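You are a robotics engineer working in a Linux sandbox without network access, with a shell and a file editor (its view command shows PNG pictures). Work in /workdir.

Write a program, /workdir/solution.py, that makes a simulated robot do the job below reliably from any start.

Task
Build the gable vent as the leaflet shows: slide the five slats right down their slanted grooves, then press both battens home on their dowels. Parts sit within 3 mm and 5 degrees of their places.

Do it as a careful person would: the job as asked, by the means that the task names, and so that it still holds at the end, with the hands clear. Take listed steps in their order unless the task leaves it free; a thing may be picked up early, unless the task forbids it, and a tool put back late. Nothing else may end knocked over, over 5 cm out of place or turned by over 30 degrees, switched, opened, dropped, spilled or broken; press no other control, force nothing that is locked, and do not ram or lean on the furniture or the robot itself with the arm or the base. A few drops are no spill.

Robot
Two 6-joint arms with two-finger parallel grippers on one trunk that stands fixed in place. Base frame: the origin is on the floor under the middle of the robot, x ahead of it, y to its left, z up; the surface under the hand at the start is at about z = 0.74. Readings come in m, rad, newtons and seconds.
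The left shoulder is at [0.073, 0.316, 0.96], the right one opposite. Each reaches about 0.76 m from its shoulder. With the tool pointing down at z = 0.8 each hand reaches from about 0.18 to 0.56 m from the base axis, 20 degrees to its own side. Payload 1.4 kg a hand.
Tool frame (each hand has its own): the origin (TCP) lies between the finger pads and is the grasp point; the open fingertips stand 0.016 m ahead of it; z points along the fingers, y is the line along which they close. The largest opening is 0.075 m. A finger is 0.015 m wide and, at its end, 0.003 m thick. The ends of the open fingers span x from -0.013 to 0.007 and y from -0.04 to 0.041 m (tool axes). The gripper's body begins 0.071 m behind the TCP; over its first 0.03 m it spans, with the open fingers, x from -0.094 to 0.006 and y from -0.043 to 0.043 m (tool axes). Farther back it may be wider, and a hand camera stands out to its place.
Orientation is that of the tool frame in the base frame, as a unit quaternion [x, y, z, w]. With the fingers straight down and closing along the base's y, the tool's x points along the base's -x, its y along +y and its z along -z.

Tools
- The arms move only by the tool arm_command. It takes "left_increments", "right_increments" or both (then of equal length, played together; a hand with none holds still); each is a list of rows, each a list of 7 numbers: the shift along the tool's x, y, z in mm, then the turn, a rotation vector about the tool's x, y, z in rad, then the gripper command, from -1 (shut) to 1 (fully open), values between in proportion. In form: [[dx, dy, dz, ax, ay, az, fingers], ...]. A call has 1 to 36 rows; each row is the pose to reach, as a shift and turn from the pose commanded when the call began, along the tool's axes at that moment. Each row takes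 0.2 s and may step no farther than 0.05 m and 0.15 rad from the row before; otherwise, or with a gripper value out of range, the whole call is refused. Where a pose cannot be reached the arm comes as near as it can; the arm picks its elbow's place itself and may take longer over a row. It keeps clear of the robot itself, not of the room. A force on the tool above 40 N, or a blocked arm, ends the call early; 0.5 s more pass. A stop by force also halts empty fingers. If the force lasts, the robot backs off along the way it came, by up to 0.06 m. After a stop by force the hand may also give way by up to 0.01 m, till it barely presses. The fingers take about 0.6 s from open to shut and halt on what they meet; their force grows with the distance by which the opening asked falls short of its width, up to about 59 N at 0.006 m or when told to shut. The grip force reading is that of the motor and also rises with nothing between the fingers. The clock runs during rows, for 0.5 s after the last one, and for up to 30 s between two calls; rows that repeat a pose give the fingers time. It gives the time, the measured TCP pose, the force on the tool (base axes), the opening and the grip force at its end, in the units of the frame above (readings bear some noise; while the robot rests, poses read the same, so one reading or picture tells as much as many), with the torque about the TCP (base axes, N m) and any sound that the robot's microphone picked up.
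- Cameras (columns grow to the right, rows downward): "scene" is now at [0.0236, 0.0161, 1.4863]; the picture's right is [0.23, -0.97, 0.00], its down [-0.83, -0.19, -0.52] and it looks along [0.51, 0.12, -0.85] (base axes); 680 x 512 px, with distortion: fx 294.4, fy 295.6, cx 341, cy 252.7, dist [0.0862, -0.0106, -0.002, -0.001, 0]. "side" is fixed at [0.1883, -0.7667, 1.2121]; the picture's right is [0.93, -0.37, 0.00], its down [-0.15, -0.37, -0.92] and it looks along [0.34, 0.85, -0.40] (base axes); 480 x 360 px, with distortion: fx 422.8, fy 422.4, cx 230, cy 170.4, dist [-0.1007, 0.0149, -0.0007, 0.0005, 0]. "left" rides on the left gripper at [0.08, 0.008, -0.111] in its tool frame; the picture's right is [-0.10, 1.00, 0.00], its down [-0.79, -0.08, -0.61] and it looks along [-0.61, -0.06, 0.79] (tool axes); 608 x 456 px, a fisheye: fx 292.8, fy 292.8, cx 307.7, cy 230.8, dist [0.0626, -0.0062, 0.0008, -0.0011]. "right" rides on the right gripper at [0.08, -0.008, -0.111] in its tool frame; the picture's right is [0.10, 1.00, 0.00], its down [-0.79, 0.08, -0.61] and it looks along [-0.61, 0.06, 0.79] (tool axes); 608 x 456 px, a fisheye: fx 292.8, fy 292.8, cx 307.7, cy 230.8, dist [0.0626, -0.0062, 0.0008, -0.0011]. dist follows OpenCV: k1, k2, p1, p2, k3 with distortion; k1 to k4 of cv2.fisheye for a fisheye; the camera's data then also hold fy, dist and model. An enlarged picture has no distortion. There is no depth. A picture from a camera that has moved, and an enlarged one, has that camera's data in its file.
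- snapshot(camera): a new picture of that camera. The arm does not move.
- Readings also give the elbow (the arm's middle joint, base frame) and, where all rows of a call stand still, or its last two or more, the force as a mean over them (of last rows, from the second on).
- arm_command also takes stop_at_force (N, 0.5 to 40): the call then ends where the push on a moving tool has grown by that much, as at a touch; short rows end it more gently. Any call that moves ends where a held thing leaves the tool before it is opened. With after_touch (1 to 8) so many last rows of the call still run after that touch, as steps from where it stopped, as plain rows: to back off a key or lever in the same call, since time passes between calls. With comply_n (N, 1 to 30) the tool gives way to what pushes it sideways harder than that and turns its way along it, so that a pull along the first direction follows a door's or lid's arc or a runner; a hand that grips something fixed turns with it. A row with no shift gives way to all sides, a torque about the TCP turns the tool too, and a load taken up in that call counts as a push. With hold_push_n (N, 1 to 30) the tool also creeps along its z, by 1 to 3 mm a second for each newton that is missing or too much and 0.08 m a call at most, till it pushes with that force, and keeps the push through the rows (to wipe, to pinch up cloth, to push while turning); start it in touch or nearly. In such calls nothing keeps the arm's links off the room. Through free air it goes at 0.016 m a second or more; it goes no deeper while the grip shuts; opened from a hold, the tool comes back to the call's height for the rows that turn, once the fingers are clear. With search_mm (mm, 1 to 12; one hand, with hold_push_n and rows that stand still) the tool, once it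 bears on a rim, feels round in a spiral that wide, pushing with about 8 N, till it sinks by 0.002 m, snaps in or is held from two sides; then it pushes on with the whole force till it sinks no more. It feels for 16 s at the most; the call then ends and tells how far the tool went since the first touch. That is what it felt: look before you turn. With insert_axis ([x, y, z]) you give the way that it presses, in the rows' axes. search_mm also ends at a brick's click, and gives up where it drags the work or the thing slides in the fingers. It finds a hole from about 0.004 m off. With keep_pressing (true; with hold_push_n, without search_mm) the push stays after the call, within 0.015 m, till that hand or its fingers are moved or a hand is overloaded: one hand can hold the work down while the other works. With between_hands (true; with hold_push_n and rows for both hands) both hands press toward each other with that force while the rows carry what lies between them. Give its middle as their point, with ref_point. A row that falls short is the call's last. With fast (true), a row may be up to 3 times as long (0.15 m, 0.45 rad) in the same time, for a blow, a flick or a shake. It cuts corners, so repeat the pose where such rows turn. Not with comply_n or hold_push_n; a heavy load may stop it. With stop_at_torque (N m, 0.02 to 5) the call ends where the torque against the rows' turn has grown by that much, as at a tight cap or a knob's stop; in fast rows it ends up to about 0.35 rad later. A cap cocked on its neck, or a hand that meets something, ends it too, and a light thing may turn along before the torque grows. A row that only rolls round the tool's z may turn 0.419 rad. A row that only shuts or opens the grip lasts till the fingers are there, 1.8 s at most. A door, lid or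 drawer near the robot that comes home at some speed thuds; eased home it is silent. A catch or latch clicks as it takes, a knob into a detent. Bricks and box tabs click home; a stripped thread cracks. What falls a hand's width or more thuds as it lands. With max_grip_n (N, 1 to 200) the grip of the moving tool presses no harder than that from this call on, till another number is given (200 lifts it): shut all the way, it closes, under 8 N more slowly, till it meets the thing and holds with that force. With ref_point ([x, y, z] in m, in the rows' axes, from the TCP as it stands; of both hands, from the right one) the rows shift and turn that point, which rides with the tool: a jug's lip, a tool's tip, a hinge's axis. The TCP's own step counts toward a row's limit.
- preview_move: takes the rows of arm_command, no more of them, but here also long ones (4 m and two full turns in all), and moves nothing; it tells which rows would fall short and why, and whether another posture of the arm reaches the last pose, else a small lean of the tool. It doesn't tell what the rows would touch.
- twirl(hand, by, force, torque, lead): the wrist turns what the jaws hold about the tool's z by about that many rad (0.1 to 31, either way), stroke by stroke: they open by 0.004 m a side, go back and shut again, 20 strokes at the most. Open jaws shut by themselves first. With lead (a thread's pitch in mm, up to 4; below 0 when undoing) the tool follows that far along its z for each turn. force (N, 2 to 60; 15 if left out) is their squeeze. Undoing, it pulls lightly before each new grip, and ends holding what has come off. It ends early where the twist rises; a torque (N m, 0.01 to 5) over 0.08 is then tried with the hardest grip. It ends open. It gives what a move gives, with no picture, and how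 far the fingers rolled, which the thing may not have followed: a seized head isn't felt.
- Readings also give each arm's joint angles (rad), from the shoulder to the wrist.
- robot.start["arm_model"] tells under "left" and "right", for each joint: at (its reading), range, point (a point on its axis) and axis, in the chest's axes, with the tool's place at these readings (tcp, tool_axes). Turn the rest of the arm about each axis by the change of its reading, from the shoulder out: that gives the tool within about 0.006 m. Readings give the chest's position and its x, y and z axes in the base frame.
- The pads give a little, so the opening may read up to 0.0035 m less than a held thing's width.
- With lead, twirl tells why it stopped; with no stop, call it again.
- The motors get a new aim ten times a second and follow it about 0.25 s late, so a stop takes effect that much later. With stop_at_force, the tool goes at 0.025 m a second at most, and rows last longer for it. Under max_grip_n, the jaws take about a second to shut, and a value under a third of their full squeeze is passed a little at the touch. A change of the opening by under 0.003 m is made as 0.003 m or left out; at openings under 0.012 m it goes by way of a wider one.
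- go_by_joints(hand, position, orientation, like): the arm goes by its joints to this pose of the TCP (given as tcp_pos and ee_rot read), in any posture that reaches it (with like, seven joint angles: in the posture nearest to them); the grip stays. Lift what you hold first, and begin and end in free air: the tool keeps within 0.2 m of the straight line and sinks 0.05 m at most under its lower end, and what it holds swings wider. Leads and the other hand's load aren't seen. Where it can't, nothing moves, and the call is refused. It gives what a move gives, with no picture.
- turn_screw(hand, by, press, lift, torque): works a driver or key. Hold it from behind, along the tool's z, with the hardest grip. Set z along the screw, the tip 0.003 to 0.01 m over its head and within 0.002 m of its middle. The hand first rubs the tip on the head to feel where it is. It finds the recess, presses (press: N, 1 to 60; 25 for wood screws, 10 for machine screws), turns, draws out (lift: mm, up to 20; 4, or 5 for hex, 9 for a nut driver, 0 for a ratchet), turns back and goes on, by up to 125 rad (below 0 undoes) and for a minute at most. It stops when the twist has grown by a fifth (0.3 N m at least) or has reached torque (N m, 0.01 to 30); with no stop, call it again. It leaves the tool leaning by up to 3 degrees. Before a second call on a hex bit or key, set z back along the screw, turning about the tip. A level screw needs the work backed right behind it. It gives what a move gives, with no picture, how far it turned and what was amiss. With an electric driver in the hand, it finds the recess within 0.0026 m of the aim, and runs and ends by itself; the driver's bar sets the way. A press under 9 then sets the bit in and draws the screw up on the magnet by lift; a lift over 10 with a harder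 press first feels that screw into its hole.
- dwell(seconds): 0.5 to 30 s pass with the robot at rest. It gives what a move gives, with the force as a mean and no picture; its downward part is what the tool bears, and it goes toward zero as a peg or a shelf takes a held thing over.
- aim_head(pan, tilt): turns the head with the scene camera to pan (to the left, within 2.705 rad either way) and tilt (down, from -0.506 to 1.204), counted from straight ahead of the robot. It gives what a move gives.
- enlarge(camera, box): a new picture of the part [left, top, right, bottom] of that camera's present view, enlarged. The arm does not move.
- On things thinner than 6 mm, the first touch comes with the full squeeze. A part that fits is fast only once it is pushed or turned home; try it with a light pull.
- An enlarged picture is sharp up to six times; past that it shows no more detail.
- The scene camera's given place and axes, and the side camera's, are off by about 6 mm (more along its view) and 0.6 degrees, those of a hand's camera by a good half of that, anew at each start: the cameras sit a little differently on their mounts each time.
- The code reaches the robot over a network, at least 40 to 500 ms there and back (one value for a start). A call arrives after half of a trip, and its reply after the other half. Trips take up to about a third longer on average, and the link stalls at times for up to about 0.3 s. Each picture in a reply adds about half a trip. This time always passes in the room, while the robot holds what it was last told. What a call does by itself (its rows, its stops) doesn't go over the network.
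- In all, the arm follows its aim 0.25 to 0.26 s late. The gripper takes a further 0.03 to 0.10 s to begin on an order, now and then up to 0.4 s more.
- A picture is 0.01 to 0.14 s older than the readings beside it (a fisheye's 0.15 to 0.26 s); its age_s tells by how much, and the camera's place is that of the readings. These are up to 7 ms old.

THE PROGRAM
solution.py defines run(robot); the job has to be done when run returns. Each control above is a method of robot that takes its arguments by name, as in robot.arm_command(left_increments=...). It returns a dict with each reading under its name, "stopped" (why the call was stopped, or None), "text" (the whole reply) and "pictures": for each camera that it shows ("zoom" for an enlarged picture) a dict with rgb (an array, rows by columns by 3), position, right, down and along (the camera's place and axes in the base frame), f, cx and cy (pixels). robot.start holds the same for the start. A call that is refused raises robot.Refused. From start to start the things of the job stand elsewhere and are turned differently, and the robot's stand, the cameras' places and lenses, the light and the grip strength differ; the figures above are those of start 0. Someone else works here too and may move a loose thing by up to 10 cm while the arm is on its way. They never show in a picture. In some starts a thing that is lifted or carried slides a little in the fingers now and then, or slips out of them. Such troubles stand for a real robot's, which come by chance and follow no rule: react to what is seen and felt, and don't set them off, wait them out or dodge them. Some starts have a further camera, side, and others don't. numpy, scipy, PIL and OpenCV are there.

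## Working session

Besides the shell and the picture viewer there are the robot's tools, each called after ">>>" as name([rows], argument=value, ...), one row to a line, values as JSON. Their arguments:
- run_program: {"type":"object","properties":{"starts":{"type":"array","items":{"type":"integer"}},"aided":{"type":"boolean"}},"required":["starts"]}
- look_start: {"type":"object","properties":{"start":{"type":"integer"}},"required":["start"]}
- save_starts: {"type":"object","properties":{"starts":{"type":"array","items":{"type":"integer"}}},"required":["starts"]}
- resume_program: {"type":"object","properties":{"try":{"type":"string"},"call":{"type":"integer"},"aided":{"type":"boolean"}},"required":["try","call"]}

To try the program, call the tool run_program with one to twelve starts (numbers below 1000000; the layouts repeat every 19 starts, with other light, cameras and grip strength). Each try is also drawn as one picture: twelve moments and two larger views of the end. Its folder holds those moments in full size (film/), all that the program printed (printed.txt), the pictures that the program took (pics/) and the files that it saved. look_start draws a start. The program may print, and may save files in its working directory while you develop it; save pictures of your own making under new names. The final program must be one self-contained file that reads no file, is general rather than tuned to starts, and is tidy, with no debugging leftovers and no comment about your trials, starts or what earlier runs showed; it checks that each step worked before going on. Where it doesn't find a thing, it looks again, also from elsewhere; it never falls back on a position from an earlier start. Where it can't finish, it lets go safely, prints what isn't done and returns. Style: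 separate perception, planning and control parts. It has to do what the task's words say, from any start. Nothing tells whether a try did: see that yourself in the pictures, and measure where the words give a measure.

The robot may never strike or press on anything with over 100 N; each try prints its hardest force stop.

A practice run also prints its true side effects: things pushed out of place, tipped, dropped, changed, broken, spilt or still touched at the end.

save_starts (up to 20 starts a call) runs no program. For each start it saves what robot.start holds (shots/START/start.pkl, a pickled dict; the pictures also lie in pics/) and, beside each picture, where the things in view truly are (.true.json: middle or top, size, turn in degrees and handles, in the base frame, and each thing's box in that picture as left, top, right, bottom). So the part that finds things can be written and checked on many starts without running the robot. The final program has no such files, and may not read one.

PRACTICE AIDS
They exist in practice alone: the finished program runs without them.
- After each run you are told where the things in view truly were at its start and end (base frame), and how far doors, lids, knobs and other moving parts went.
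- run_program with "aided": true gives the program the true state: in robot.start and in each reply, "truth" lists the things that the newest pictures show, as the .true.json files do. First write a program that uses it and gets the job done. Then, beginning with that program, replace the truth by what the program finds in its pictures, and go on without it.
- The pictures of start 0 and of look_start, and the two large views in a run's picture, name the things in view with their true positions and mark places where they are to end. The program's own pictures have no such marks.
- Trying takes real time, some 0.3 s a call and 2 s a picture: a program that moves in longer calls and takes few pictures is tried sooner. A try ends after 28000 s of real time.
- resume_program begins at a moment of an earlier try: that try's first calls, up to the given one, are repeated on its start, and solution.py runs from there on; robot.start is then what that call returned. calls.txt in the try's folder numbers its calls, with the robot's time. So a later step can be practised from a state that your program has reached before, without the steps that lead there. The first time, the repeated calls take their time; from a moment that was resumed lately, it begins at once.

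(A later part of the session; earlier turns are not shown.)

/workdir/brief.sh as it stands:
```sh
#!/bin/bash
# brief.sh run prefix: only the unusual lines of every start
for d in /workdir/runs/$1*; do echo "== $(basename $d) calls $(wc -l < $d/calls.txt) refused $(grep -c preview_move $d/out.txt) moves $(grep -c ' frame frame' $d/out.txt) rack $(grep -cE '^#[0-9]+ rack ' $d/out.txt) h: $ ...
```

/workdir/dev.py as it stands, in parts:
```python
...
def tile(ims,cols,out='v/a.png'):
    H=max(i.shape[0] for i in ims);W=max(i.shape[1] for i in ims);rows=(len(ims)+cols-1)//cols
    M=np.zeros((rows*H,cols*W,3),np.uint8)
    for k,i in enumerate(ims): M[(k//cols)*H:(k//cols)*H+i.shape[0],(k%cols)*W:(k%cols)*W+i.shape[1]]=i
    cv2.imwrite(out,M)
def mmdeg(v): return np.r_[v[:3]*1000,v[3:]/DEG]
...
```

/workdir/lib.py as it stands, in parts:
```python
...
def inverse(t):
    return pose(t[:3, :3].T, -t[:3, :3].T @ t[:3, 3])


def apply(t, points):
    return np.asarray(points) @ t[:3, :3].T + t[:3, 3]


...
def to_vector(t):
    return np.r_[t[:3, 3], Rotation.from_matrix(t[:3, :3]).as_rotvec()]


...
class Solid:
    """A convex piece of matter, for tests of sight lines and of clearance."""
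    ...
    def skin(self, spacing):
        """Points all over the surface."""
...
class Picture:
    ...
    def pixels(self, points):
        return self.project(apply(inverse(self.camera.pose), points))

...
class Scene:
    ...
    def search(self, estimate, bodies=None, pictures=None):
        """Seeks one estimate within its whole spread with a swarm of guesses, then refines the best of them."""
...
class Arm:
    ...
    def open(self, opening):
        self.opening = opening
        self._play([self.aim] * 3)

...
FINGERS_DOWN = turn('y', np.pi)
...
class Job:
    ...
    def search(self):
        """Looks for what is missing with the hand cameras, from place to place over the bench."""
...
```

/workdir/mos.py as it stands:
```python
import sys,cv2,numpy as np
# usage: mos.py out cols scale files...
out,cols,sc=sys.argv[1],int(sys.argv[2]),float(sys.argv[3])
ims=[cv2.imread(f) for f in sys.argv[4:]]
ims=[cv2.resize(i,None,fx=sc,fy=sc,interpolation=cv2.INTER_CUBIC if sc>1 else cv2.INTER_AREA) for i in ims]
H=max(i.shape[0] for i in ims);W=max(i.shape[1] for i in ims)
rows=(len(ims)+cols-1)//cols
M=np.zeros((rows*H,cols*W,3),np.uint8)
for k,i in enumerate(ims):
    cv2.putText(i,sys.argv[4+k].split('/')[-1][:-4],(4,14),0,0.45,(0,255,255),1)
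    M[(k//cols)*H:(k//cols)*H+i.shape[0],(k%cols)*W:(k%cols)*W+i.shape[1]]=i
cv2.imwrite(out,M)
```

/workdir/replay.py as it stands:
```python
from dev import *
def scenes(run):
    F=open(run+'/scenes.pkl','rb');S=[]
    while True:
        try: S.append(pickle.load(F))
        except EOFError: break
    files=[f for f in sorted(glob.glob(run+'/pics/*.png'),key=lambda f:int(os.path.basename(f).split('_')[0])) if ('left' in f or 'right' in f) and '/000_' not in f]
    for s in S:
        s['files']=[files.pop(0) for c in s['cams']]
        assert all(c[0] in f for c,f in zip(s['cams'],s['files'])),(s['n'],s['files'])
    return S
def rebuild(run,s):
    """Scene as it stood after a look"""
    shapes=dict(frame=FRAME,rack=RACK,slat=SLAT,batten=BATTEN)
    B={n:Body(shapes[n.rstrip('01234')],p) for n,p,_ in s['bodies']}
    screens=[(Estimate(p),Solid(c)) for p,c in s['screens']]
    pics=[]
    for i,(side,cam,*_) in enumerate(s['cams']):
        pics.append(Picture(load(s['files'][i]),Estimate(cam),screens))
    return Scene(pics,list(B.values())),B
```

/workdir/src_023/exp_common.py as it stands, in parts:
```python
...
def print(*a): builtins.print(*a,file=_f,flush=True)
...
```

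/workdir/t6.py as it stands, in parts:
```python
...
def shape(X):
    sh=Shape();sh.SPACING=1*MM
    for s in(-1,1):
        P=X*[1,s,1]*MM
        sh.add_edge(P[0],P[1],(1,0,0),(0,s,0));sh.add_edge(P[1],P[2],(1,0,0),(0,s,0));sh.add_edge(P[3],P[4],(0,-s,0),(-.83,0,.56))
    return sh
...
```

>>> run_program(starts=[22,29,31,35,36,37,38,39,40,42], aided=true)

```text
start 22: the program ran to its end; ended at 588 s after 326 calls; force stops 0; side effects: none; picture: runs/024_start22/film.png
truly, at the start (base frame, m): vent frame middle [0.499, 0.03, 0.779], turned -11.0 degrees; cedar slat middle [0.397, 0.428, 0.787], turned -112.0 degrees; cedar slat middle [0.448, 0.407, 0.787], turned -112.0 degrees; cedar slat middle [0.499, 0.386, 0.787], turned -112.0 degrees; cedar slat middle [0.55, 0.365, 0.787], turned -112.0 degrees; cedar slat middle [0.601, 0.345, 0.787], turned -112.0 degrees; cedar batten middle [0.45, -0.203, 0.748], turned -92.0 degrees; cedar batten middle [0.495, -0.277, 0.748], turned -92.0 degrees; slat rack middle [0.499, 0.386, 0.757], turned -112.0 degrees
truly, at the end (base frame, m): vent frame middle [0.486, 0.03, 0.779], turned -60.0 degrees; cedar slat middle [0.413, -0.011, 0.774], turned 120.0 degrees; cedar slat middle [0.453, 0.011, 0.774], turned 120.0 degrees; cedar slat middle [0.493, 0.035, 0.774], turned 120.0 degrees; cedar slat middle [0.533, 0.057, 0.774], turned 120.0 degrees; cedar slat middle [0.573, 0.08, 0.774], turned 120.0 degrees; cedar batten middle [0.426, 0.134, 0.812], turned -60.0 degrees; cedar batten middle [0.546, -0.074, 0.812], turned -60.0 degrees; slat rack middle [0.499, 0.388, 0.757], turned -112.0 degrees

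start 29: the program ran to its end; ended at 630 s after 311 calls; force stops 0; side effects: none; picture: runs/024_start29/film.png
truly, at the start (base frame, m): vent frame middle [0.514, 0.029, 0.779], turned 78.0 degrees; cedar slat middle [0.368, 0.317, 0.787], turned -59.0 degrees; cedar slat middle [0.415, 0.346, 0.787], turned -59.0 degrees; cedar slat middle [0.462, 0.374, 0.787], turned -59.0 degrees; cedar slat middle [0.51, 0.402, 0.787], turned -59.0 degrees; cedar slat middle [0.557, 0.43, 0.787], turned -59.0 degrees; cedar batten middle [0.457, -0.205, 0.748], turned -74.0 degrees; cedar batten middle [0.584, -0.376, 0.748], turned -91.0 degrees; slat rack middle [0.462, 0.374, 0.757], turned -59.0 degrees
truly, at the end (base frame, m): vent frame middle [0.391, 0.004, 0.779], turned 179.0 degrees; cedar slat middle [0.391, 0.087, 0.774], turned -1.0 degrees; cedar slat middle [0.391, 0.041, 0.774], turned -1.0 degrees; cedar slat middle [0.39, -0.005, 0.774], turned -1.0 degrees; cedar slat middle [0.39, -0.051, 0.774], turned -1.0 degrees; cedar slat middle [0.39, -0.097, 0.774], turned 179.0 degrees; cedar batten middle [0.271, 0.005, 0.812], turned -1.0 degrees; cedar batten middle [0.511, 0.002, 0.812], turned -1.0 degrees; slat rack middle [0.462, 0.374, 0.757], turned -59.0 degrees

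start 31: the program ran to its end; ended at 663 s after 322 calls; force stops 0; side effects: none; picture: runs/024_start31/film.png
truly, at the start (base frame, m): vent frame middle [0.527, -0.114, 0.779], turned 84.0 degrees; cedar slat middle [0.415, 0.244, 0.787], turned -114.0 degrees; cedar slat middle [0.465, 0.222, 0.787], turned -114.0 degrees; cedar slat middle [0.516, 0.2, 0.787], turned -114.0 degrees; cedar slat middle [0.566, 0.178, 0.787], turned -114.0 degrees; cedar slat middle [0.616, 0.156, 0.787], turned -114.0 degrees; cedar batten middle [0.526, -0.291, 0.748], turned -90.0 degrees; cedar batten middle [0.528, -0.438, 0.748], turned -91.0 degrees; slat rack middle [0.516, 0.2, 0.757], turned -114.0 degrees
truly, at the end (base frame, m): vent frame middle [0.399, -0.087, 0.779], turned -179.0 degrees; cedar slat middle [0.398, -0.004, 0.774], turned -179.0 degrees; cedar slat middle [0.398, -0.05, 0.774], turned -179.0 degrees; cedar slat middle [0.399, -0.096, 0.774], turned -179.0 degrees; cedar slat middle [0.4, -0.142, 0.774], turned 1.0 degrees; cedar slat middle [0.401, -0.188, 0.774], turned 1.0 degrees; cedar batten middle [0.519, -0.085, 0.812], turned 1.0 degrees; cedar batten middle [0.279, -0.089, 0.812], turned 1.0 degrees

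start 35: the program ran to its end; ended at 636 s after 340 calls; force stops 0; side effects: none; picture: runs/024_start35/film.png
truly, at the start (base frame, m): vent frame middle [0.497, 0.042, 0.779], turned 14.0 degrees; cedar slat middle [0.402, 0.376, 0.787], turned -85.0 degrees; cedar slat middle [0.457, 0.381, 0.787], turned -85.0 degrees; cedar slat middle [0.512, 0.387, 0.787], turned -85.0 degrees; cedar slat middle [0.567, 0.392, 0.787], turned -85.0 degrees; cedar slat middle [0.621, 0.397, 0.787], turned -85.0 degrees; cedar batten middle [0.514, -0.185, 0.748], turned -89.0 degrees; cedar batten middle [0.509, -0.325, 0.748], turned 92.0 degrees; slat rack middle [0.512, 0.387, 0.757], turned -85.0 degrees
truly, at the end (base frame, m): vent frame middle [0.49, 0.038, 0.779], turned -70.0 degrees; cedar slat middle [0.412, 0.008, 0.774], turned -70.0 degrees; cedar slat middle [0.455, 0.025, 0.774], turned -70.0 degrees; cedar slat middle [0.498, 0.041, 0.774], turned -70.0 degrees; cedar slat middle [0.541, 0.057, 0.774], turned -70.0 degrees; cedar slat middle [0.584, 0.073, 0.774], turned 110.0 degrees; cedar batten middle [0.448, 0.15, 0.812], turned -70.0 degrees; cedar batten middle [0.532, -0.075, 0.812], turned 110.0 degrees; slat rack middle [0.516, 0.385, 0.757], turned -86.0 degrees

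start 36: the program ran to its end; ended at 611 s after 307 calls; force stops 0; side effects: none; picture: runs/024_start36/film.png
truly, at the start (base frame, m): vent frame middle [0.472, 0.026, 0.779], turned -175.0 degrees; cedar slat middle [0.42, 0.329, 0.787], turned -86.0 degrees; cedar slat middle [0.475, 0.333, 0.787], turned -86.0 degrees; cedar slat middle [0.53, 0.336, 0.787], turned -86.0 degrees; cedar slat middle [0.584, 0.34, 0.787], turned -86.0 degrees; cedar slat middle [0.639, 0.344, 0.787], turned -86.0 degrees; cedar batten middle [0.504, -0.206, 0.748], turned -81.0 degrees; cedar batten middle [0.536, -0.324, 0.748], turned -89.0 degrees; slat rack middle [0.53, 0.336, 0.757], turned -86.0 degrees
truly, at the end (base frame, m): vent frame middle [0.425, -0.087, 0.779], turned 179.0 degrees; cedar slat middle [0.425, -0.003, 0.774], turned -1.0 degrees; cedar slat middle [0.424, -0.049, 0.774], turned -1.0 degrees; cedar slat middle [0.424, -0.095, 0.774], turned -1.0 degrees; cedar slat middle [0.424, -0.141, 0.774], turned -1.0 degrees; cedar slat middle [0.423, -0.187, 0.774], turned -1.0 degrees; cedar batten middle [0.305, -0.086, 0.812], turned -1.0 degrees; cedar batten middle [0.545, -0.088, 0.812], turned -1.0 degrees; slat rack middle [0.524, 0.337, 0.757], turned -86.0 degrees

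start 37: the program ran to its end; ended at 482 s after 274 calls; force stops 0; side effects: none; picture: runs/024_start37/film.png
truly, at the start (base frame, m): vent frame middle [0.475, 0.058, 0.779], turned -84.0 degrees; cedar slat middle [0.358, 0.35, 0.787], turned -72.0 degrees; cedar slat middle [0.411, 0.367, 0.787], turned -72.0 degrees; cedar slat middle [0.463, 0.384, 0.787], turned -72.0 degrees; cedar slat middle [0.515, 0.401, 0.787], turned -72.0 degrees; cedar slat middle [0.568, 0.418, 0.787], turned -72.0 degrees; cedar batten middle [0.511, -0.192, 0.748], turned -92.0 degrees; cedar batten middle [0.565, -0.331, 0.748], turned 88.0 degrees; slat rack middle [0.463, 0.384, 0.757], turned -72.0 degrees
truly, at the end (base frame, m): vent frame middle [0.511, 0.028, 0.779], turned -70.0 degrees; cedar slat middle [0.432, 0.0, 0.774], turned -70.0 degrees; cedar slat middle [0.475, 0.015, 0.774], turned -70.0 degrees; cedar slat middle [0.518, 0.031, 0.774], turned -70.0 degrees; cedar slat middle [0.562, 0.047, 0.774], turned -70.0 degrees; cedar slat middle [0.605, 0.063, 0.774], turned 110.0 degrees; cedar batten middle [0.469, 0.141, 0.812], turned -70.0 degrees; cedar batten middle [0.552, -0.084, 0.812], turned 110.0 degrees; slat rack middle [0.464, 0.384, 0.757], turned -72.0 degrees

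start 38: the program ran to its end; ended at 609 s after 317 calls; force stops 0; side effects: none; picture: runs/024_start38/film.png
truly, at the start (base frame, m): vent frame middle [0.522, 0.093, 0.779], turned -77.0 degrees; cedar slat middle [0.367, 0.411, 0.787], turned -75.0 degrees; cedar slat middle [0.42, 0.426, 0.787], turned -75.0 degrees; cedar slat middle [0.473, 0.44, 0.787], turned -75.0 degrees; cedar slat middle [0.526, 0.455, 0.787], turned -75.0 degrees; cedar slat middle [0.579, 0.47, 0.787], turned -75.0 degrees; cedar batten middle [0.575, -0.129, 0.748], turned -80.0 degrees; cedar batten middle [0.543, -0.273, 0.748], turned 78.0 degrees; slat rack middle [0.473, 0.44, 0.757], turned -75.0 degrees
truly, at the end (base frame, m): vent frame middle [0.457, -0.037, 0.779], turned -78.0 degrees; cedar slat middle [0.375, -0.054, 0.774], turned -78.0 degrees; cedar slat middle [0.42, -0.044, 0.774], turned -78.0 degrees; cedar slat middle [0.465, -0.034, 0.774], turned -78.0 degrees; cedar slat middle [0.51, -0.024, 0.774], turned -78.0 degrees; cedar slat middle [0.555, -0.014, 0.774], turned -78.0 degrees; cedar batten middle [0.483, -0.154, 0.812], turned -78.0 degrees; cedar batten middle [0.431, 0.081, 0.812], turned 102.0 degrees; slat rack middle [0.475, 0.441, 0.757], turned -75.0 degrees

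start 39: the program ran to its end; ended at 557 s after 280 calls; force stops 0; side effects: none; picture: runs/024_start39/film.png
truly, at the start (base frame, m): vent frame middle [0.495, -0.067, 0.779], turned -82.0 degrees; cedar slat middle [0.443, 0.23, 0.787], turned -68.0 degrees; cedar slat middle [0.494, 0.251, 0.787], turned -68.0 degrees; cedar slat middle [0.545, 0.272, 0.787], turned -68.0 degrees; cedar slat middle [0.596, 0.293, 0.787], turned -68.0 degrees; cedar slat middle [0.647, 0.314, 0.787], turned -68.0 degrees; cedar batten middle [0.503, -0.286, 0.748], turned 81.0 degrees; cedar batten middle [0.498, -0.423, 0.748], turned -79.0 degrees; slat rack middle [0.545, 0.272, 0.757], turned -68.0 degrees
truly, at the end (base frame, m): vent frame middle [0.495, -0.067, 0.779], turned -82.0 degrees; cedar slat middle [0.412, -0.08, 0.774], turned -82.0 degrees; cedar slat middle [0.458, -0.072, 0.774], turned -82.0 degrees; cedar slat middle [0.503, -0.066, 0.774], turned -82.0 degrees; cedar slat middle [0.549, -0.061, 0.774], turned -82.0 degrees; cedar slat middle [0.594, -0.053, 0.774], turned -82.0 degrees; cedar batten middle [0.478, 0.051, 0.812], turned 98.0 degrees; cedar batten middle [0.511, -0.186, 0.812], turned -82.0 degrees; slat rack middle [0.545, 0.27, 0.757], turned -68.0 degrees

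start 40: the program ran to its end; ended at 699 s after 404 calls; force stops 0; side effects: none; picture: runs/024_start40/film.png
truly, at the start (base frame, m): vent frame middle [0.506, -0.095, 0.779], turned -89.0 degrees; cedar slat middle [0.418, 0.329, 0.787], turned -118.0 degrees; cedar slat middle [0.467, 0.304, 0.787], turned -118.0 degrees; cedar slat middle [0.515, 0.278, 0.787], turned -118.0 degrees; cedar slat middle [0.564, 0.253, 0.787], turned -118.0 degrees; cedar slat middle [0.613, 0.228, 0.787], turned -118.0 degrees; cedar batten middle [0.504, -0.265, 0.748], turned -92.0 degrees; cedar batten middle [0.538, -0.353, 0.748], turned 82.0 degrees; slat rack middle [0.515, 0.278, 0.757], turned -118.0 degrees
truly, at the end (base frame, m): vent frame middle [0.436, -0.086, 0.779], turned -90.0 degrees; cedar slat middle [0.353, -0.086, 0.774], turned 90.0 degrees; cedar slat middle [0.399, -0.085, 0.774], turned 90.0 degrees; cedar slat middle [0.445, -0.085, 0.774], turned 90.0 degrees; cedar slat middle [0.491, -0.084, 0.774], turned 90.0 degrees; cedar slat middle [0.537, -0.084, 0.774], turned 90.0 degrees; cedar batten middle [0.436, 0.034, 0.812], turned -90.0 degrees; cedar batten middle [0.437, -0.206, 0.812], turned 90.0 degrees; slat rack middle [0.516, 0.277, 0.757], turned -118.0 degrees

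start 42: the program ran to its end; ended at 552 s after 308 calls; force stops 0; side effects: none; picture: runs/024_start42/film.png
truly, at the start (base frame, m): vent frame middle [0.538, -0.012, 0.779], turned -88.0 degrees; cedar slat middle [0.378, 0.267, 0.787], turned -87.0 degrees; cedar slat middle [0.433, 0.27, 0.787], turned -87.0 degrees; cedar slat middle [0.488, 0.272, 0.787], turned -87.0 degrees; cedar slat middle [0.543, 0.275, 0.787], turned -87.0 degrees; cedar slat middle [0.598, 0.278, 0.787], turned -87.0 degrees; cedar batten middle [0.507, -0.222, 0.748], turned -86.0 degrees; cedar batten middle [0.522, -0.387, 0.748], turned 88.0 degrees; slat rack middle [0.488, 0.272, 0.757], turned -87.0 degrees
truly, at the end (base frame, m): vent frame middle [0.494, -0.038, 0.779], turned -79.0 degrees; cedar slat middle [0.412, -0.053, 0.774], turned -79.0 degrees; cedar slat middle [0.457, -0.045, 0.774], turned -79.0 degrees; cedar slat middle [0.502, -0.036, 0.774], turned -79.0 degrees; cedar slat middle [0.548, -0.028, 0.774], turned -79.0 degrees; cedar slat middle [0.593, -0.019, 0.774], turned -79.0 degrees; cedar batten middle [0.472, 0.08, 0.812], turned -79.0 degrees; cedar batten middle [0.516, -0.156, 0.812], turned 101.0 degrees; slat rack middle [0.488, 0.274, 0.757], turned -87.0 degrees
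```

```bash
cd /workdir && ./brief.sh 024 && grep -c slid runs/024*/out.txt | tr '\n' ' '
```

```text
== 024_start22 calls 326 refused 0 moves 1 rack 2 h: 0.2 0.3 0.5 1.2 0.6 0.5 0.3  press: -20. -20.  entries 7
#233 SETBACK a thing is not where it was
== 024_start29 calls 311 refused 0 moves 2 rack 0 h: -0.1 0. -0. 0.1 -0. 1.7 0.2  press: -20. -28. -20.  entries 7
#206 SETBACK a thing is not where it was
== 024_start31 calls 322 refused 0 moves 2 rack 2 h: 0.3 0.3 -0. -0. 0.3 1.3 0.9  press: -20. -28. -20.  entries 7
== 024_start35 calls 340 refused 0 moves 3 rack 2 h: 0.3 0.1 1.3 -0.3 1.1 0.5 0.2  press: -20. -20.  entries 7
== 024_start36 calls 307 refused 0 moves 1 rack 2 h: -0.2 0. -0. 0.1 0.2 1.1 0.7  press: -20. -28. -20.  entries 7
== 024_start37 calls 274 refused 0 moves 1 rack 0 h: -0.2 -0.1 0.4 0.8 0.2 0.6 0.5  press: -20. -20.  entries 7
== 024_start38 calls 317 refused 0 moves 1 rack 2 h: 0.3 0.8 0.4 0.1 0.8 0.3 0.7  press: -20. -20.  entries 7
== 024_start39 calls 280 refused 0 moves 0 rack 2 h: 0. 0.3 0.7 0.8 1.4 0.8 0.6  press: -20. -20.  entries 7
== 024_start40 calls 404 refused 0 moves 3 rack 2 h: -0.1 0.2 0.6 0.1 0.8 0.2 -0.1  press: -20. -20. -28.  entries 7
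#236 SETBACK a thing is not where it was
#342 SETBACK the right hand does not come to rest where it should
== 024_start42 calls 308 refused 0 moves 1 rack 2 h: 0.4 0.3 0.2 0.6 0.5 0.2 0.2  press: -20. -28. -35. -20.  entries 7
#263   ! arm_command stopped in row 21 (right hand): the arm was blocked; the commanded pose is now the measured one heard: snap
runs/024_start22/out.txt:0 runs/024_start29/out.txt:1 runs/024_start31/out.txt:0 runs/024_start35/out.txt:0 runs/024_start36/out.txt:0 runs/024_start37/out.txt:0 runs/024_start38/out.txt:0 runs/024_start39/out.txt:0 runs/024_start40/out.txt:0 runs/024_start42/out.txt:0 
```

```bash
cd /workdir && grep -v preview runs/024_start40/out.txt | awk '{c=substr($1,2)+0; if(c>=314 && c<=343)print}' | cut -c1-170 | head -50; grep -E "frame (move|frame)|truth vent" runs/024_start35/out.txt runs/024_start40/out.txt | cut -c18-150; grep -B3 -A3 slid runs/024_start29/out.txt | cut -c1-170
```

```text
#319 look l[-2.7 -7.4  2.2 -0.3  0.1  0.8] r[ 0.1  4.9  0.4 -0.8 -0.1  0.2] batten1:0.40(46)/0.64(15) frame:0.84(195)/0.65(119)
#320     glide r 2 [ 0.5 -0.9 -3.4  0.2  0.1  0.3] [ 1.5  2.1  0.5] room 0.48
#321     glide r 1 [ 1.1 -0.  -0.9 -0.3  0.1 -0.1] [ 2.3  2.1  1.1] room 0.49
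#322     glide r 1 [ 0.7 -0.3 -1.  -0.1  0.  -0.1] [-3.  -1.8  0. ] room 0.49
#323     glide r 1 [-0.1 -1.  -0.2 -0.   0.2 -0. ] [-1.9 -1.8 -0.5] room 0.48
#325 look l[ 0.1 -0.2  0.2 -0.   0.   0.1] r[ 0.1  4.9 -0.4 -0.3 -0.  -0.4] batten1:0.38(46)/0.84(18) frame:0.80(120)/0.65(128)
#325 align [-5.7  5.  -1.7 -5.7  5.7 -4.7]
#326     glide r 1 [-0.   2.2  3.5 -0.  -0.5  0.4] [-2.  -2.4 -1.2] room 0.44
#327     glide r 1 [ 0.1  0.5 -0.9  0.2 -0.1 -0.2] [-1.  -0.1 -0.7] room 0.43
#328     glide r 1 [-0.7 -0.2 -0.5  0.2 -0.1 -0.2] [ 1.2  1.6 -0.6] room 0.43
#329     glide r 1 [ 2.6 -0.8  2.8 -0.1  0.4 -0.1] [ 4.1  4.9 -1. ] room 0.46
#331 look l[ 0.1 -0.1  0.  -0.   0.  -0. ] r[ 1.   1.9  0.8  0.3 -0.2 -0. ] batten1:0.39(46)/0.77(18) frame:0.76(128)/0.61(127)
#331 align [ -4.2   0.8  -4.9  -4.2   1.7 -10.4]
#332     glide r 1 [-3.9  1.7 -3.2 -0.5 -0.6  0. ] [-0.2 -0.3 -0.2] room 0.37
#333     glide r 1 [ 2.6 -1.5  1.1  0.3  0.2  0.1] [ 0.1  0.6  0. ] room 0.39
#334     glide r 1 [ 0.7  0.2  2.2  0.2  0.2 -0. ] [ 0.   0.3 -0.2] room 0.36
#335     glide r 1 [ 0.  -1.5 -2.4  0.1  0.1 -0.2] [-7.7 -6.  -1.9] room 0.38
#337 look l[-0. -0.  0.  0. -0. -0.] r[ 0.1 -0.1 -0.3  0.3  0.3  0.3] batten1:0.44(46)/0.76(18) frame:0.81(172)/0.65(120)
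#337 align [-5.9 -2.7  3.6 -5.8 -1.5  6.1]
#338     glide r 1 [-1.6  0.6 -0.3 -0.1 -0.4  0.3] [-1.9 -0.9  0.3] room 0.36
#339     glide r 1 [-0.5  1.1 -0.  -0.3  0.  -0. ] [-0.5  0.2  1. ] room 0.35
#340     glide r 1 [ 0.1 -0.2  0.8 -0.   0.1 -0.1] [ 1.7  1.3 -1.2] room 0.36
#342 look l[ 0.2 -0.1  0.  -0.  -0.  -0. ] r[-0.8  2.8  0.   0.4  0.1  0.2] batten1:0.39(46)/0.59(18) frame:0.79(143)/0.68(114)
#342 align [ -3.8   2.9  -0.4  -3.6   1.3 -10.2]
#342 SETBACK the right hand does not come to rest where it should
out.txt:#8    truth vent frame [0.497, 0.042, 0.779] 14 0
out.txt:#20 frame move inf 2.68 [right (0,-143,-16|180.0) (480,30,844|-60.0)]
out.txt:#36    truth vent frame [0.478, 0.028, 0.813] -60 2
out.txt:#40 frame frame@(471,30,804|-59.8)
out.txt:#40    truth vent frame [0.475, 0.03, 0.779] -60 0
out.txt:#40 frame move 1.44 1.44 None
out.txt:#100 frame move inf 2.32 [right (0,-143,-16|180.0) (480,50,804|-60.0)]
out.txt:#112    truth vent frame [0.485, 0.044, 0.779] -61 0
out.txt:#116 frame frame@(482,42,804|-60.6)
out.txt:#116    truth vent frame [0.485, 0.044, 0.779] -61 0
out.txt:#149 frame move inf 2.44 [right (0,-143,-16|-0.0) (488,30,804|-70.0)]
out.txt:#161    truth vent frame [0.489, 0.037, 0.779] -69 0
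out.txt:#165 frame frame@(485,36,804|-69.3)
out.txt:#165    truth vent frame [0.49, 0.038, 0.779] -70 0
out.txt:#8    truth vent frame [0.506, -0.095, 0.779] -89 0
out.txt:#20 frame move 1.68 1.23 [right (0,-143,-16|-0.0) (496,-80,844|-90.0)]
out.txt:#33    truth vent frame [0.494, -0.085, 0.817] -90 1
out.txt:#37 frame frame@(493,-78,804|-90.1)
out.txt:#37    truth vent frame [0.493, -0.084, 0.779] -90 0
out.txt:#37 frame move 0.617 0.617 None
out.txt:#283 frame move inf 1.24 [right (0,-143,-16|-0.0) (456,-60,804|-90.0)]
out.txt:#295    truth vent frame [0.457, -0.069, 0.779] -91 0
out.txt:#299 frame frame@(455,-63,804|-90.8)
out.txt:#299    truth vent frame [0.457, -0.069, 0.779] -91 0
out.txt:#352 frame move inf 1.07 [left (0,-143,-16|180.0) (439,-90,804|-90.0)]
out.txt:#365    truth vent frame [0.437, -0.085, 0.779] -90 0
out.txt:#369 frame frame@(435,-85,804|-89.8)
out.txt:#369    truth vent frame [0.436, -0.086, 0.779] -90 0
#220 look r[-0.1 -0.2  0.  -0.1  0.1 -0. ] batten0:0.93(31) frame:0.80(96) batten1:0.83(14)
#221     glide r 1 [ 0.3  0.   0.4  0.1  0.1 -0.1] [-0.4  0.   1. ] room 0.90
#223     glide r 8 [-1.6 -0.5  2.6 -0.1 -0.2 -0.1] [-0.5 -0.1 -1.2] room 0.59
#231 slid
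#231 look l[ 0.3 -2.1 -2.2  0.4  0.5  0.1] r[ 0.6 -0.4  1.7 -0.1  0.5  0.1] batten1:0.83(14)/0.93(11) frame:0.92(175)/0.93(95)
#232     glide r 3 [ 1.7  0.6 -0.9 -0.3  0.4  0.3] [ 1.7  1.7 -1.3] room 0.61
#233     glide r 1 [ 0.8  0.7 -0.3  0.4 -0.2 -0.4] [ 1.2  0.7 -0.5] room 0.63
```

View /workdir/runs/024_start40/film.png

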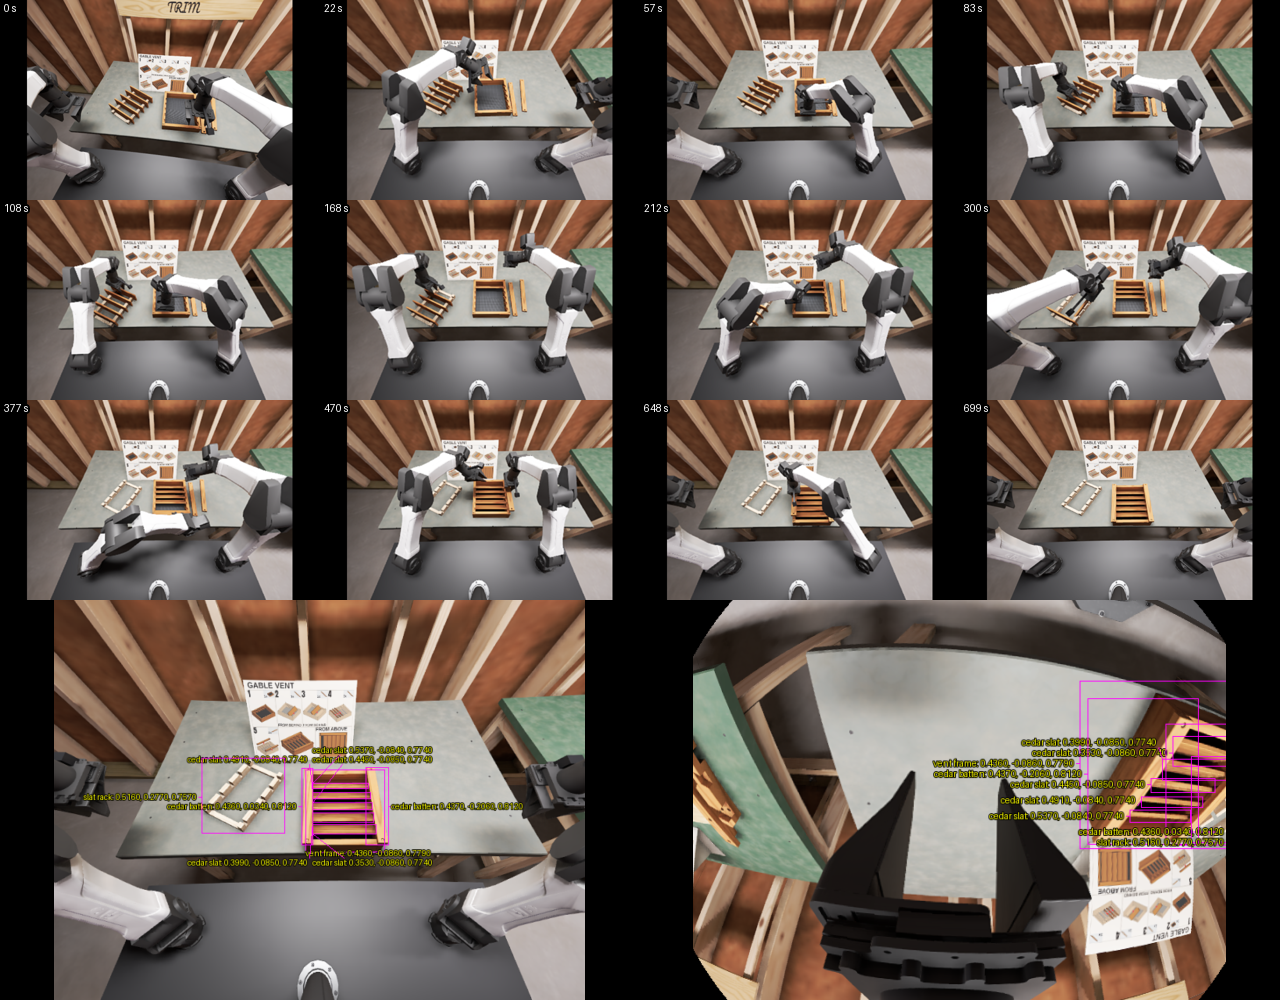

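```bash
cd /workdir && python3 mos.py v/a.png 1 0.75 runs/024_start40/look319.jpg; cat > t20.py <<'EOF'
from replay import *
import sys
for s in scenes(sys.argv[1]):
    held=[b for b in s['bodies'] if b[2]=='hand' and b[0]!='frame']
    if held and s['n']>=int(sys.argv[2]):
        hand=[c for c in s['cams'] if c[0]==('right' if 'bat' in held[0][0] else 'left')]
        if hand: print(s['n'],held[0][0],mmdeg(to_vector(inverse(held[0][1])@hand[0][2]@FINGERS_DOWN)))
EOF
python3 t20.py runs/024_start40 300; grep -E "take batten" runs/024_start40/out.txt;  python3 t20.py runs/024_start29 220;grep -E "take batten" runs/024_start29/out.txt
```

```text
319 batten1 [  1.92   1.21   3.95  -0.38 -24.07  -0.69]
325 batten1 [  7.51   0.15   7.59  -0.31 -23.2    0.11]
331 batten1 [ 10.07  -0.15  10.21  -0.04 -21.74   0.27]
337 batten1 [ 15.11   0.49   8.02  -0.22 -21.97   0.23]
342 batten1 [ 20.2    0.81  12.07  -0.21 -19.41  -0.42]
379 batten1 [  0.02   0.01   8.39   0.26 -23.73  -0.01]
385 batten1 [  0.83  -0.01   8.19   0.31 -23.67  -0.02]
388 batten1 [  0.98   0.02   8.07   0.31 -23.84   0.01]
#230 take batten [-30.   0.  13.   0. 156.   0.]
#246 take batten [   0.    0.   13.    0.  168.    0.]
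#299 take batten [   0.    0.   13.    0.  156.    0.]
231 batten1 [-31.23  -0.74  14.88   0.14   0.93   0.45]
237 batten1 [-34.91  -0.77  15.27   0.14   0.55   0.4 ]
242 batten1 [-35.4   -0.05  11.99   0.    -0.3    0.2 ]
248 batten1 [-35.86   0.01  11.63  -0.08  -0.1    0.23]
251 batten1 [-35.49   0.08  11.53  -0.17  -0.4    0.13]
277 batten0 [-28.86  -0.15  11.97   0.45 -24.34  -0.44]
283 batten0 [-29.88  -0.24  11.88   0.75 -24.4   -0.52]
288 batten0 [-31.31  -0.27  11.93   0.84 -24.5   -0.53]
294 batten0 [-30.99  -0.29  12.13   0.92 -24.6   -0.53]
297 batten0 [-32.01  -0.3   12.15   0.97 -25.27  -0.53]
#202 take batten [   0.    0.   13.    0.  180.    0.]
#215 take batten [   0.    0.   13.    0.  180.    0.]
#260 take batten [-30.   0.  13.   0. 156.   0.]
```

View /workdir/v/a.png

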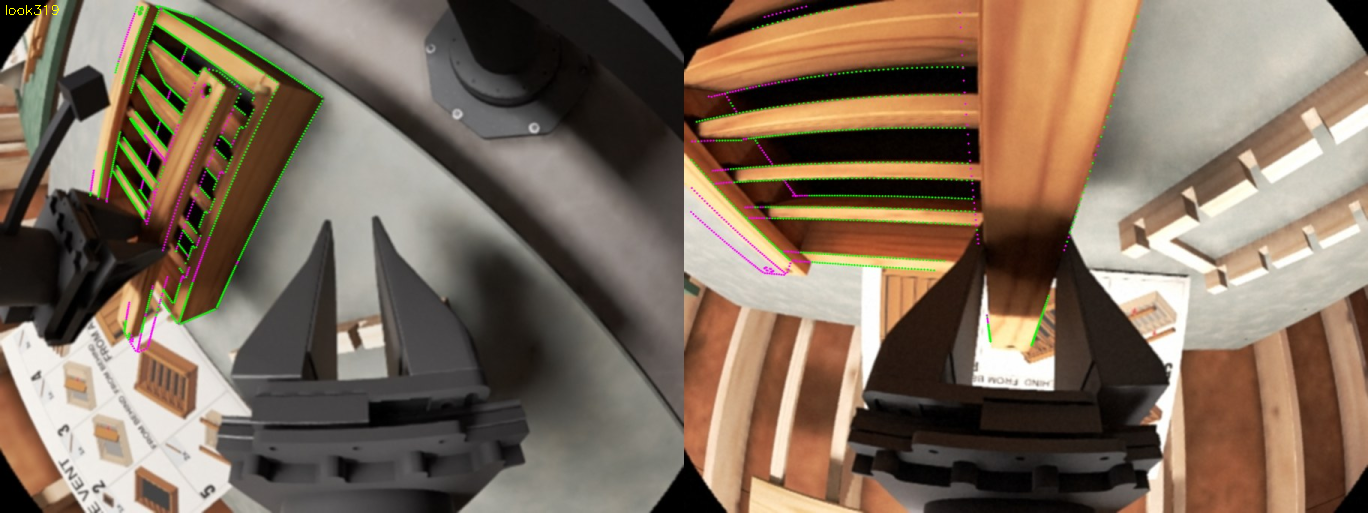

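```bash
cd /workdir && grep -v preview runs/024_start40/out.txt | awk '{c=substr($1,2)+0; if((c>=295 && c<=319)||(c>=343&&c<=353))print}' | cut -c1-170 | head -50; python3 mos.py v/a.png 3 0.55 runs/024_start40/look299.jpg runs/024_start40/look30[0-9].jpg
```

```text
#295     glide r 1 [ 0.   2.5  1.1  0.1  0.4  0.6] [ 3.  -0.8 -3.3] room 0.83
#295 carried frame@(453,-61,803|-90.7)
#295    truth vent frame [0.457, -0.069, 0.779] -91 0
#296     glide r 1 [ 1.8 -1.3  1.1  0.2  0.6  0.1] [ 0.9  1.7 -2.6] room 0.83
#298     glide r 6 [-1.8 -1.8  1.   0.2 -0.2 -0.2] [-0.4  0.5  0.2] room 0.54
#299 look r[ 0.   0.   0.5  0.2  0.1  0. ] frame:0.92(160)
#299 frame frame@(455,-63,804|-90.8)
#299    truth vent frame [0.457, -0.069, 0.779] -91 0
#299 take batten [   0.    0.   13.    0.  156.    0.]
#303 look r[ 0.5  0.9 -1.2  0.   0.1 -0.2] batten1:0.83(23) frame:0.85(56)
#304     glide r 5 [-13.3  -6.1 -11.3   0.7  -1.9   0.5] [-3.7 -1.9  4.4] room 0.71
#305 look r[-1.8 -2.6  0.2  0.1  0.1  0.1] batten1:0.85(23) frame:0.75(32)
#306     glide r 2 [-16.4  -7.8 -11.3   0.4  -2.1   0.6] [-0.9 -5.   8.9] room 0.71
#307     glide r 2 [-15.5  -6.4  -8.8   0.4  -2.3   0.6] [-3.2 -7.4 13.2] room 0.71
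#308     glide r 2 [-14.5  -5.1  -4.6   0.3  -2.3   0.3] [-0.7 -8.1 15.7] room 0.71
#309     glide r 2 [ 3.1  2.8  4.8  1.  -0.3 -0.6] [-1.9 -5.7 13.1] room 0.74
#311     glide r 8 [56.1 10.8 34.7 -1.6  9.7 -1. ] [ 0.6  0.  -0.5] room 0.64
#319 look l[-2.7 -7.4  2.2 -0.3  0.1  0.8] r[ 0.1  4.9  0.4 -0.8 -0.1  0.2] batten1:0.40(46)/0.64(15) frame:0.84(195)/0.65(119)
#345     glide r 2 [ 2.  -0.8  2.8  0.3  0.3 -0.3] [ 0.3  0.7 -2.2] room 0.36
#352 survey rack@(511,280,787|-116.9) 0 0
#352 survey frame@(453,-63,804|-88.7) 0.615 372
#352 frame move inf 1.07 [left (0,-143,-16|180.0) (439,-90,804|-90.0)]
```

View /workdir/v/a.png

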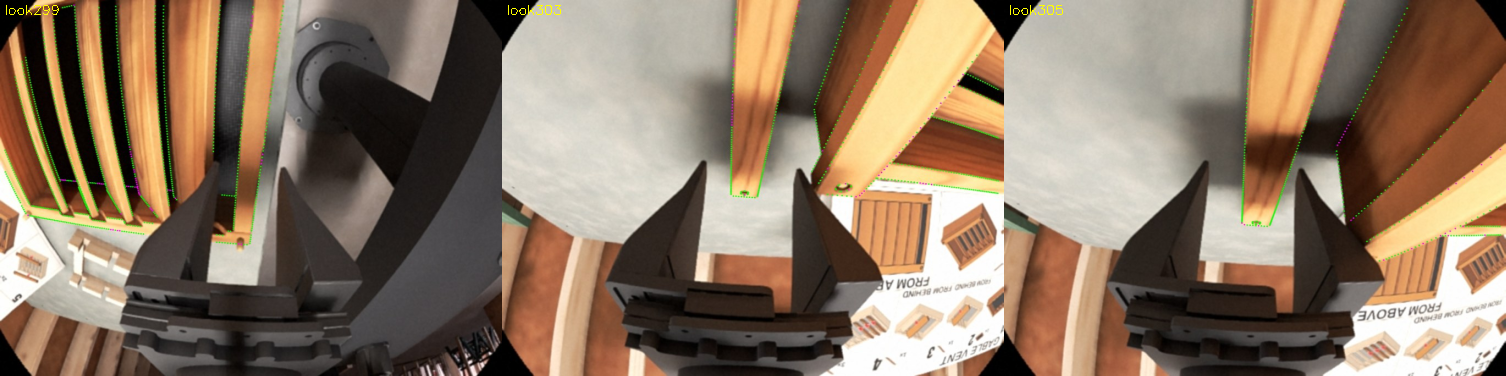

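```bash
cd /workdir && cat > stats.py <<'EOF'
import re,sys,glob,numpy as np,collections
S=collections.defaultdict(list);G=[];H=[]
for f in sorted(glob.glob(f'runs/{sys.argv[1]}*/out.txt')):
    for l in open(f):
        if ' look ' in l:
            for n,v in re.findall(r'([a-z]+)\d?:([\d.()/]+)',l):
                for s,e in re.findall(r'([\d.]+)\((\d+)\)',v):
                    if int(e)>12: S[n].append((float(s),f[9:-8],l.split()[0]))
            for v in re.findall(r'[lr]\??\[([^\]]*)\]',l):
                v=np.array(v.split(),float);H.append((np.linalg.norm(v[:3]),f[9:-8],l.split()[0]))
        m=re.search(r'glide . (\d+) \[([^\]]*)\]',l)
        if m: v=np.array(m[2].split(),float);G.append((round(np.linalg.norm(v[:3]),1),f[9:-8],l.split()[0],m[1]))
for n,v in S.items(): print(n,len(v),np.percentile([x[0] for x in v],[1,5,25,50]).round(2),' '.join('%.2f:%s%s'%(a,b[5:],c) for a,b,c in sorted(v)[:8]))
print('glide',np.percentile([g[0] for g in G],[50,75,90,95,99]))
print('hand',np.percentile([g[0] for g in H],[50,75,90,95,99]))
EOF
python3 stats.py 024; python3 - <<'EOF'
import glob,re,numpy as np
# error of the approach glide in reach_for: the glide that precedes the second single-camera look after a 'take'/'move'
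E=[]
for f in sorted(glob.glob('/workdir/runs/024*/out.txt')):
    L=[l for l in open(f) if 'preview' not in l and 'truth' not in l]
    for i,l in enumerate(L[:-4]):
        if re.search(r' (take slat|take batten|frame move .*\[)',l) and ' look ' in L[i+1] and 'glide' in L[i+2]:
            v=np.array(re.search(r'\[([^\]]*)\]',L[i+2])[1].split(),float);E.append(round(np.linalg.norm(v[:3]),1))
print(sorted(E)[-14:],len(E))
EOF
```

```text
frame 828 [0.72 0.8  0.89 0.92] 0.61:40#331 0.65:40#319 0.65:40#325 0.65:40#337 0.66:39#231 0.68:40#342 0.69:39#219 0.71:39#225
batten 656 [0.51 0.72 0.84 0.89] 0.00:29#206 0.38:40#325 0.39:40#331 0.39:40#342 0.40:40#319 0.44:40#337 0.50:38#233 0.51:38#243
rack 303 [0.68 0.77 0.85 0.89] 0.62:38#69 0.65:35#186 0.67:35#174 0.68:35#180 0.70:35#189 0.70:38#64 0.71:42#164 0.71:42#174
slat 315 [0.71 0.77 0.87 0.93] 0.53:40#230 0.62:40#213 0.70:39#128 0.71:35#265 0.72:35#194 0.72:35#199 0.72:42#146 0.74:39#122
glide [ 1.8   2.8   4.6  11.35 20.7 ]
hand [0.90553851 1.79442937 2.69425309 4.14191517 7.50597439]
[np.float64(3.2), np.float64(3.3), np.float64(3.4), np.float64(3.4), np.float64(3.4), np.float64(3.4), np.float64(3.8), np.float64(3.8), np.float64(4.2), np.float64(4.5), np.float64(4.7), np.float64(5.8), np.float64(5.9), np.float64(18.5)] 87
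```

```bash
cd /workdir && grep -E "^#(219|225|231) " runs/024_start39/out.txt | cut -c1-170; grep -E "^#(230|213) " runs/024_start40/out.txt | cut -c1-170;  grep -E "^#(233|243) " runs/024_start38/out.txt | cut -c1-190; python3 mos.py v/a.png 1 0.6 runs/024_start39/look231.jpg runs/024_start40/look230.jpg runs/024_start38/look233.jpg
```

```text
#219 look l[-0.1  1.7 -0.2  0.4 -0.1  0.4] r[ 0.6 -2.3  0.7  0.4  0.1  0. ] batten1:0.79(34)/0.91(15) frame:0.69(131)/0.93(121)
#225 look l[ 0.1  0.1  0.2 -0.   0.   0. ] r[-0.6  1.4  0.2 -0.1 -0.1 -0.1] batten1:0.84(44)/0.94(14) frame:0.71(78)/0.92(126)
#225 align [-1.5  0.6 -1.4 -1.5  0.7 -1.2]
#231 look l[ 0.1  0.   0.   0.   0.   0. ] r[-0.1  0.4  0.  -0.   0.  -0. ] batten1:0.85(44)/0.93(14) frame:0.66(80)/0.89(126)
#231 align [-0.1  0.1  0.5 -0.1  0.2 -0.4]
#213 look l[ 0.5  0.2  1.3 -0.3  0.   0.1] r[-0.8  2.5 -0.1 -0.4  0.1 -0.6] slat0:0.95(10)/0.62(26) batten1:0.74(8)/0.92(34) batten0:0.77(28)/0.88(18) frame:0.90(159)/0.9
#230 look l[ 0.5  1.   0.6 -0.   0.3 -0.2] r[ 0.  -0.1 -0.  -0.  -0.   0. ] slat0:0.97(16)/0.53(16) batten1:0.73(7)/0.93(34) batten0:0.76(27)/0.90(18) frame:0.93(186)/0.9
#230 heights [ 0.2  0.8] 0.75 33
#230    truth seat [ 0.  -0.1  0.1] 45
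#230 take batten [-30.   0.  13.   0. 156.   0.]
#233 look l[ 0.  -0.   0.2  0.  -0.   0. ] r[ 0.2  1.6  0.7  0.   0.  -0.1] batten0:0.92(44)/0.64(19) batten1:0.50(25)/0.86(27) frame:0.86(142)/0.90(139)
#233 align [ 1.   1.7 -0.6  1.   1.  -1.3]
#243 look l[-0.1  0.1  0.1  0.  -0.  -0. ] r[ 0.   0.1  0.4  0.  -0.1  0. ] batten0:0.92(44)/0.69(22) batten1:0.51(26)/0.87(27) frame:0.85(142)/0.90(139)
#243 align [-0.3  0.1 -0.8 -0.3 -0.  -0.7]
```

View /workdir/v/a.png

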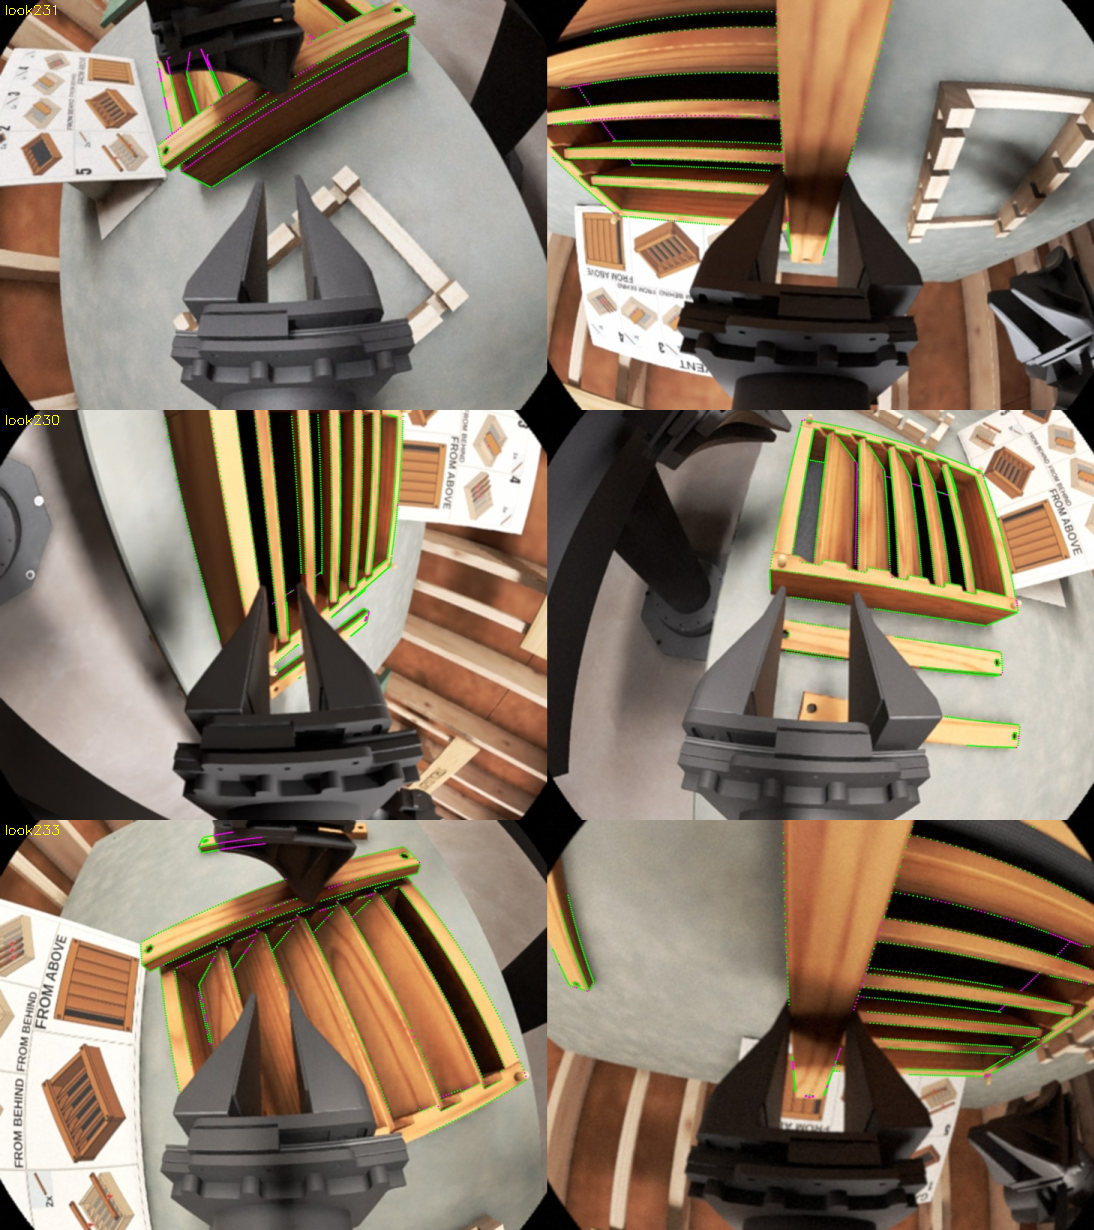

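```bash
cd /workdir && cat > t24.py <<'EOF'
from replay import *
import sys
ims=[]
for spec in sys.argv[1:]:
    run,n,i=spec.split(':');run='runs/'+run
    s=[s for s in scenes(run) if s['n']==int(n)][0];sc,B=rebuild(run,s);p=sc.pictures[int(i)]
    S=2;im=cv2.resize(np.clip(p.rgb[...,::-1]*1.6+10,0,255).astype('u1'),None,fx=S,fy=S,interpolation=cv2.INTER_CUBIC)
    half=len(s['screens'])//2
    for e,c in (s['screens'][half:] if int(i)==0 else s['screens'][:half])[2:]:
        px=p.pixels(apply(e,Solid(c).skin(.005)));cv2.polylines(im,[cv2.convexHull(np.clip(px*S,-3000,3000).astype(np.int32))],True,(0,255,255),1)
    o=[c for c in s['cams'] if c[0]!=s['cams'][int(i)][0]][0]
    c=(p.pixels(apply(o[2],(-.03,0,-.05)))*S).astype(int);c=np.clip(c,260,np.array(im.shape[1::-1])-260)
    ims.append(im[c[1]-260:c[1]+260,c[0]-260:c[0]+260])
tile(ims,3)
EOF
python3 t24.py 024_start39:231:0 023_start33:330:0 024_start40:319:0
```

```text
(no output)
```

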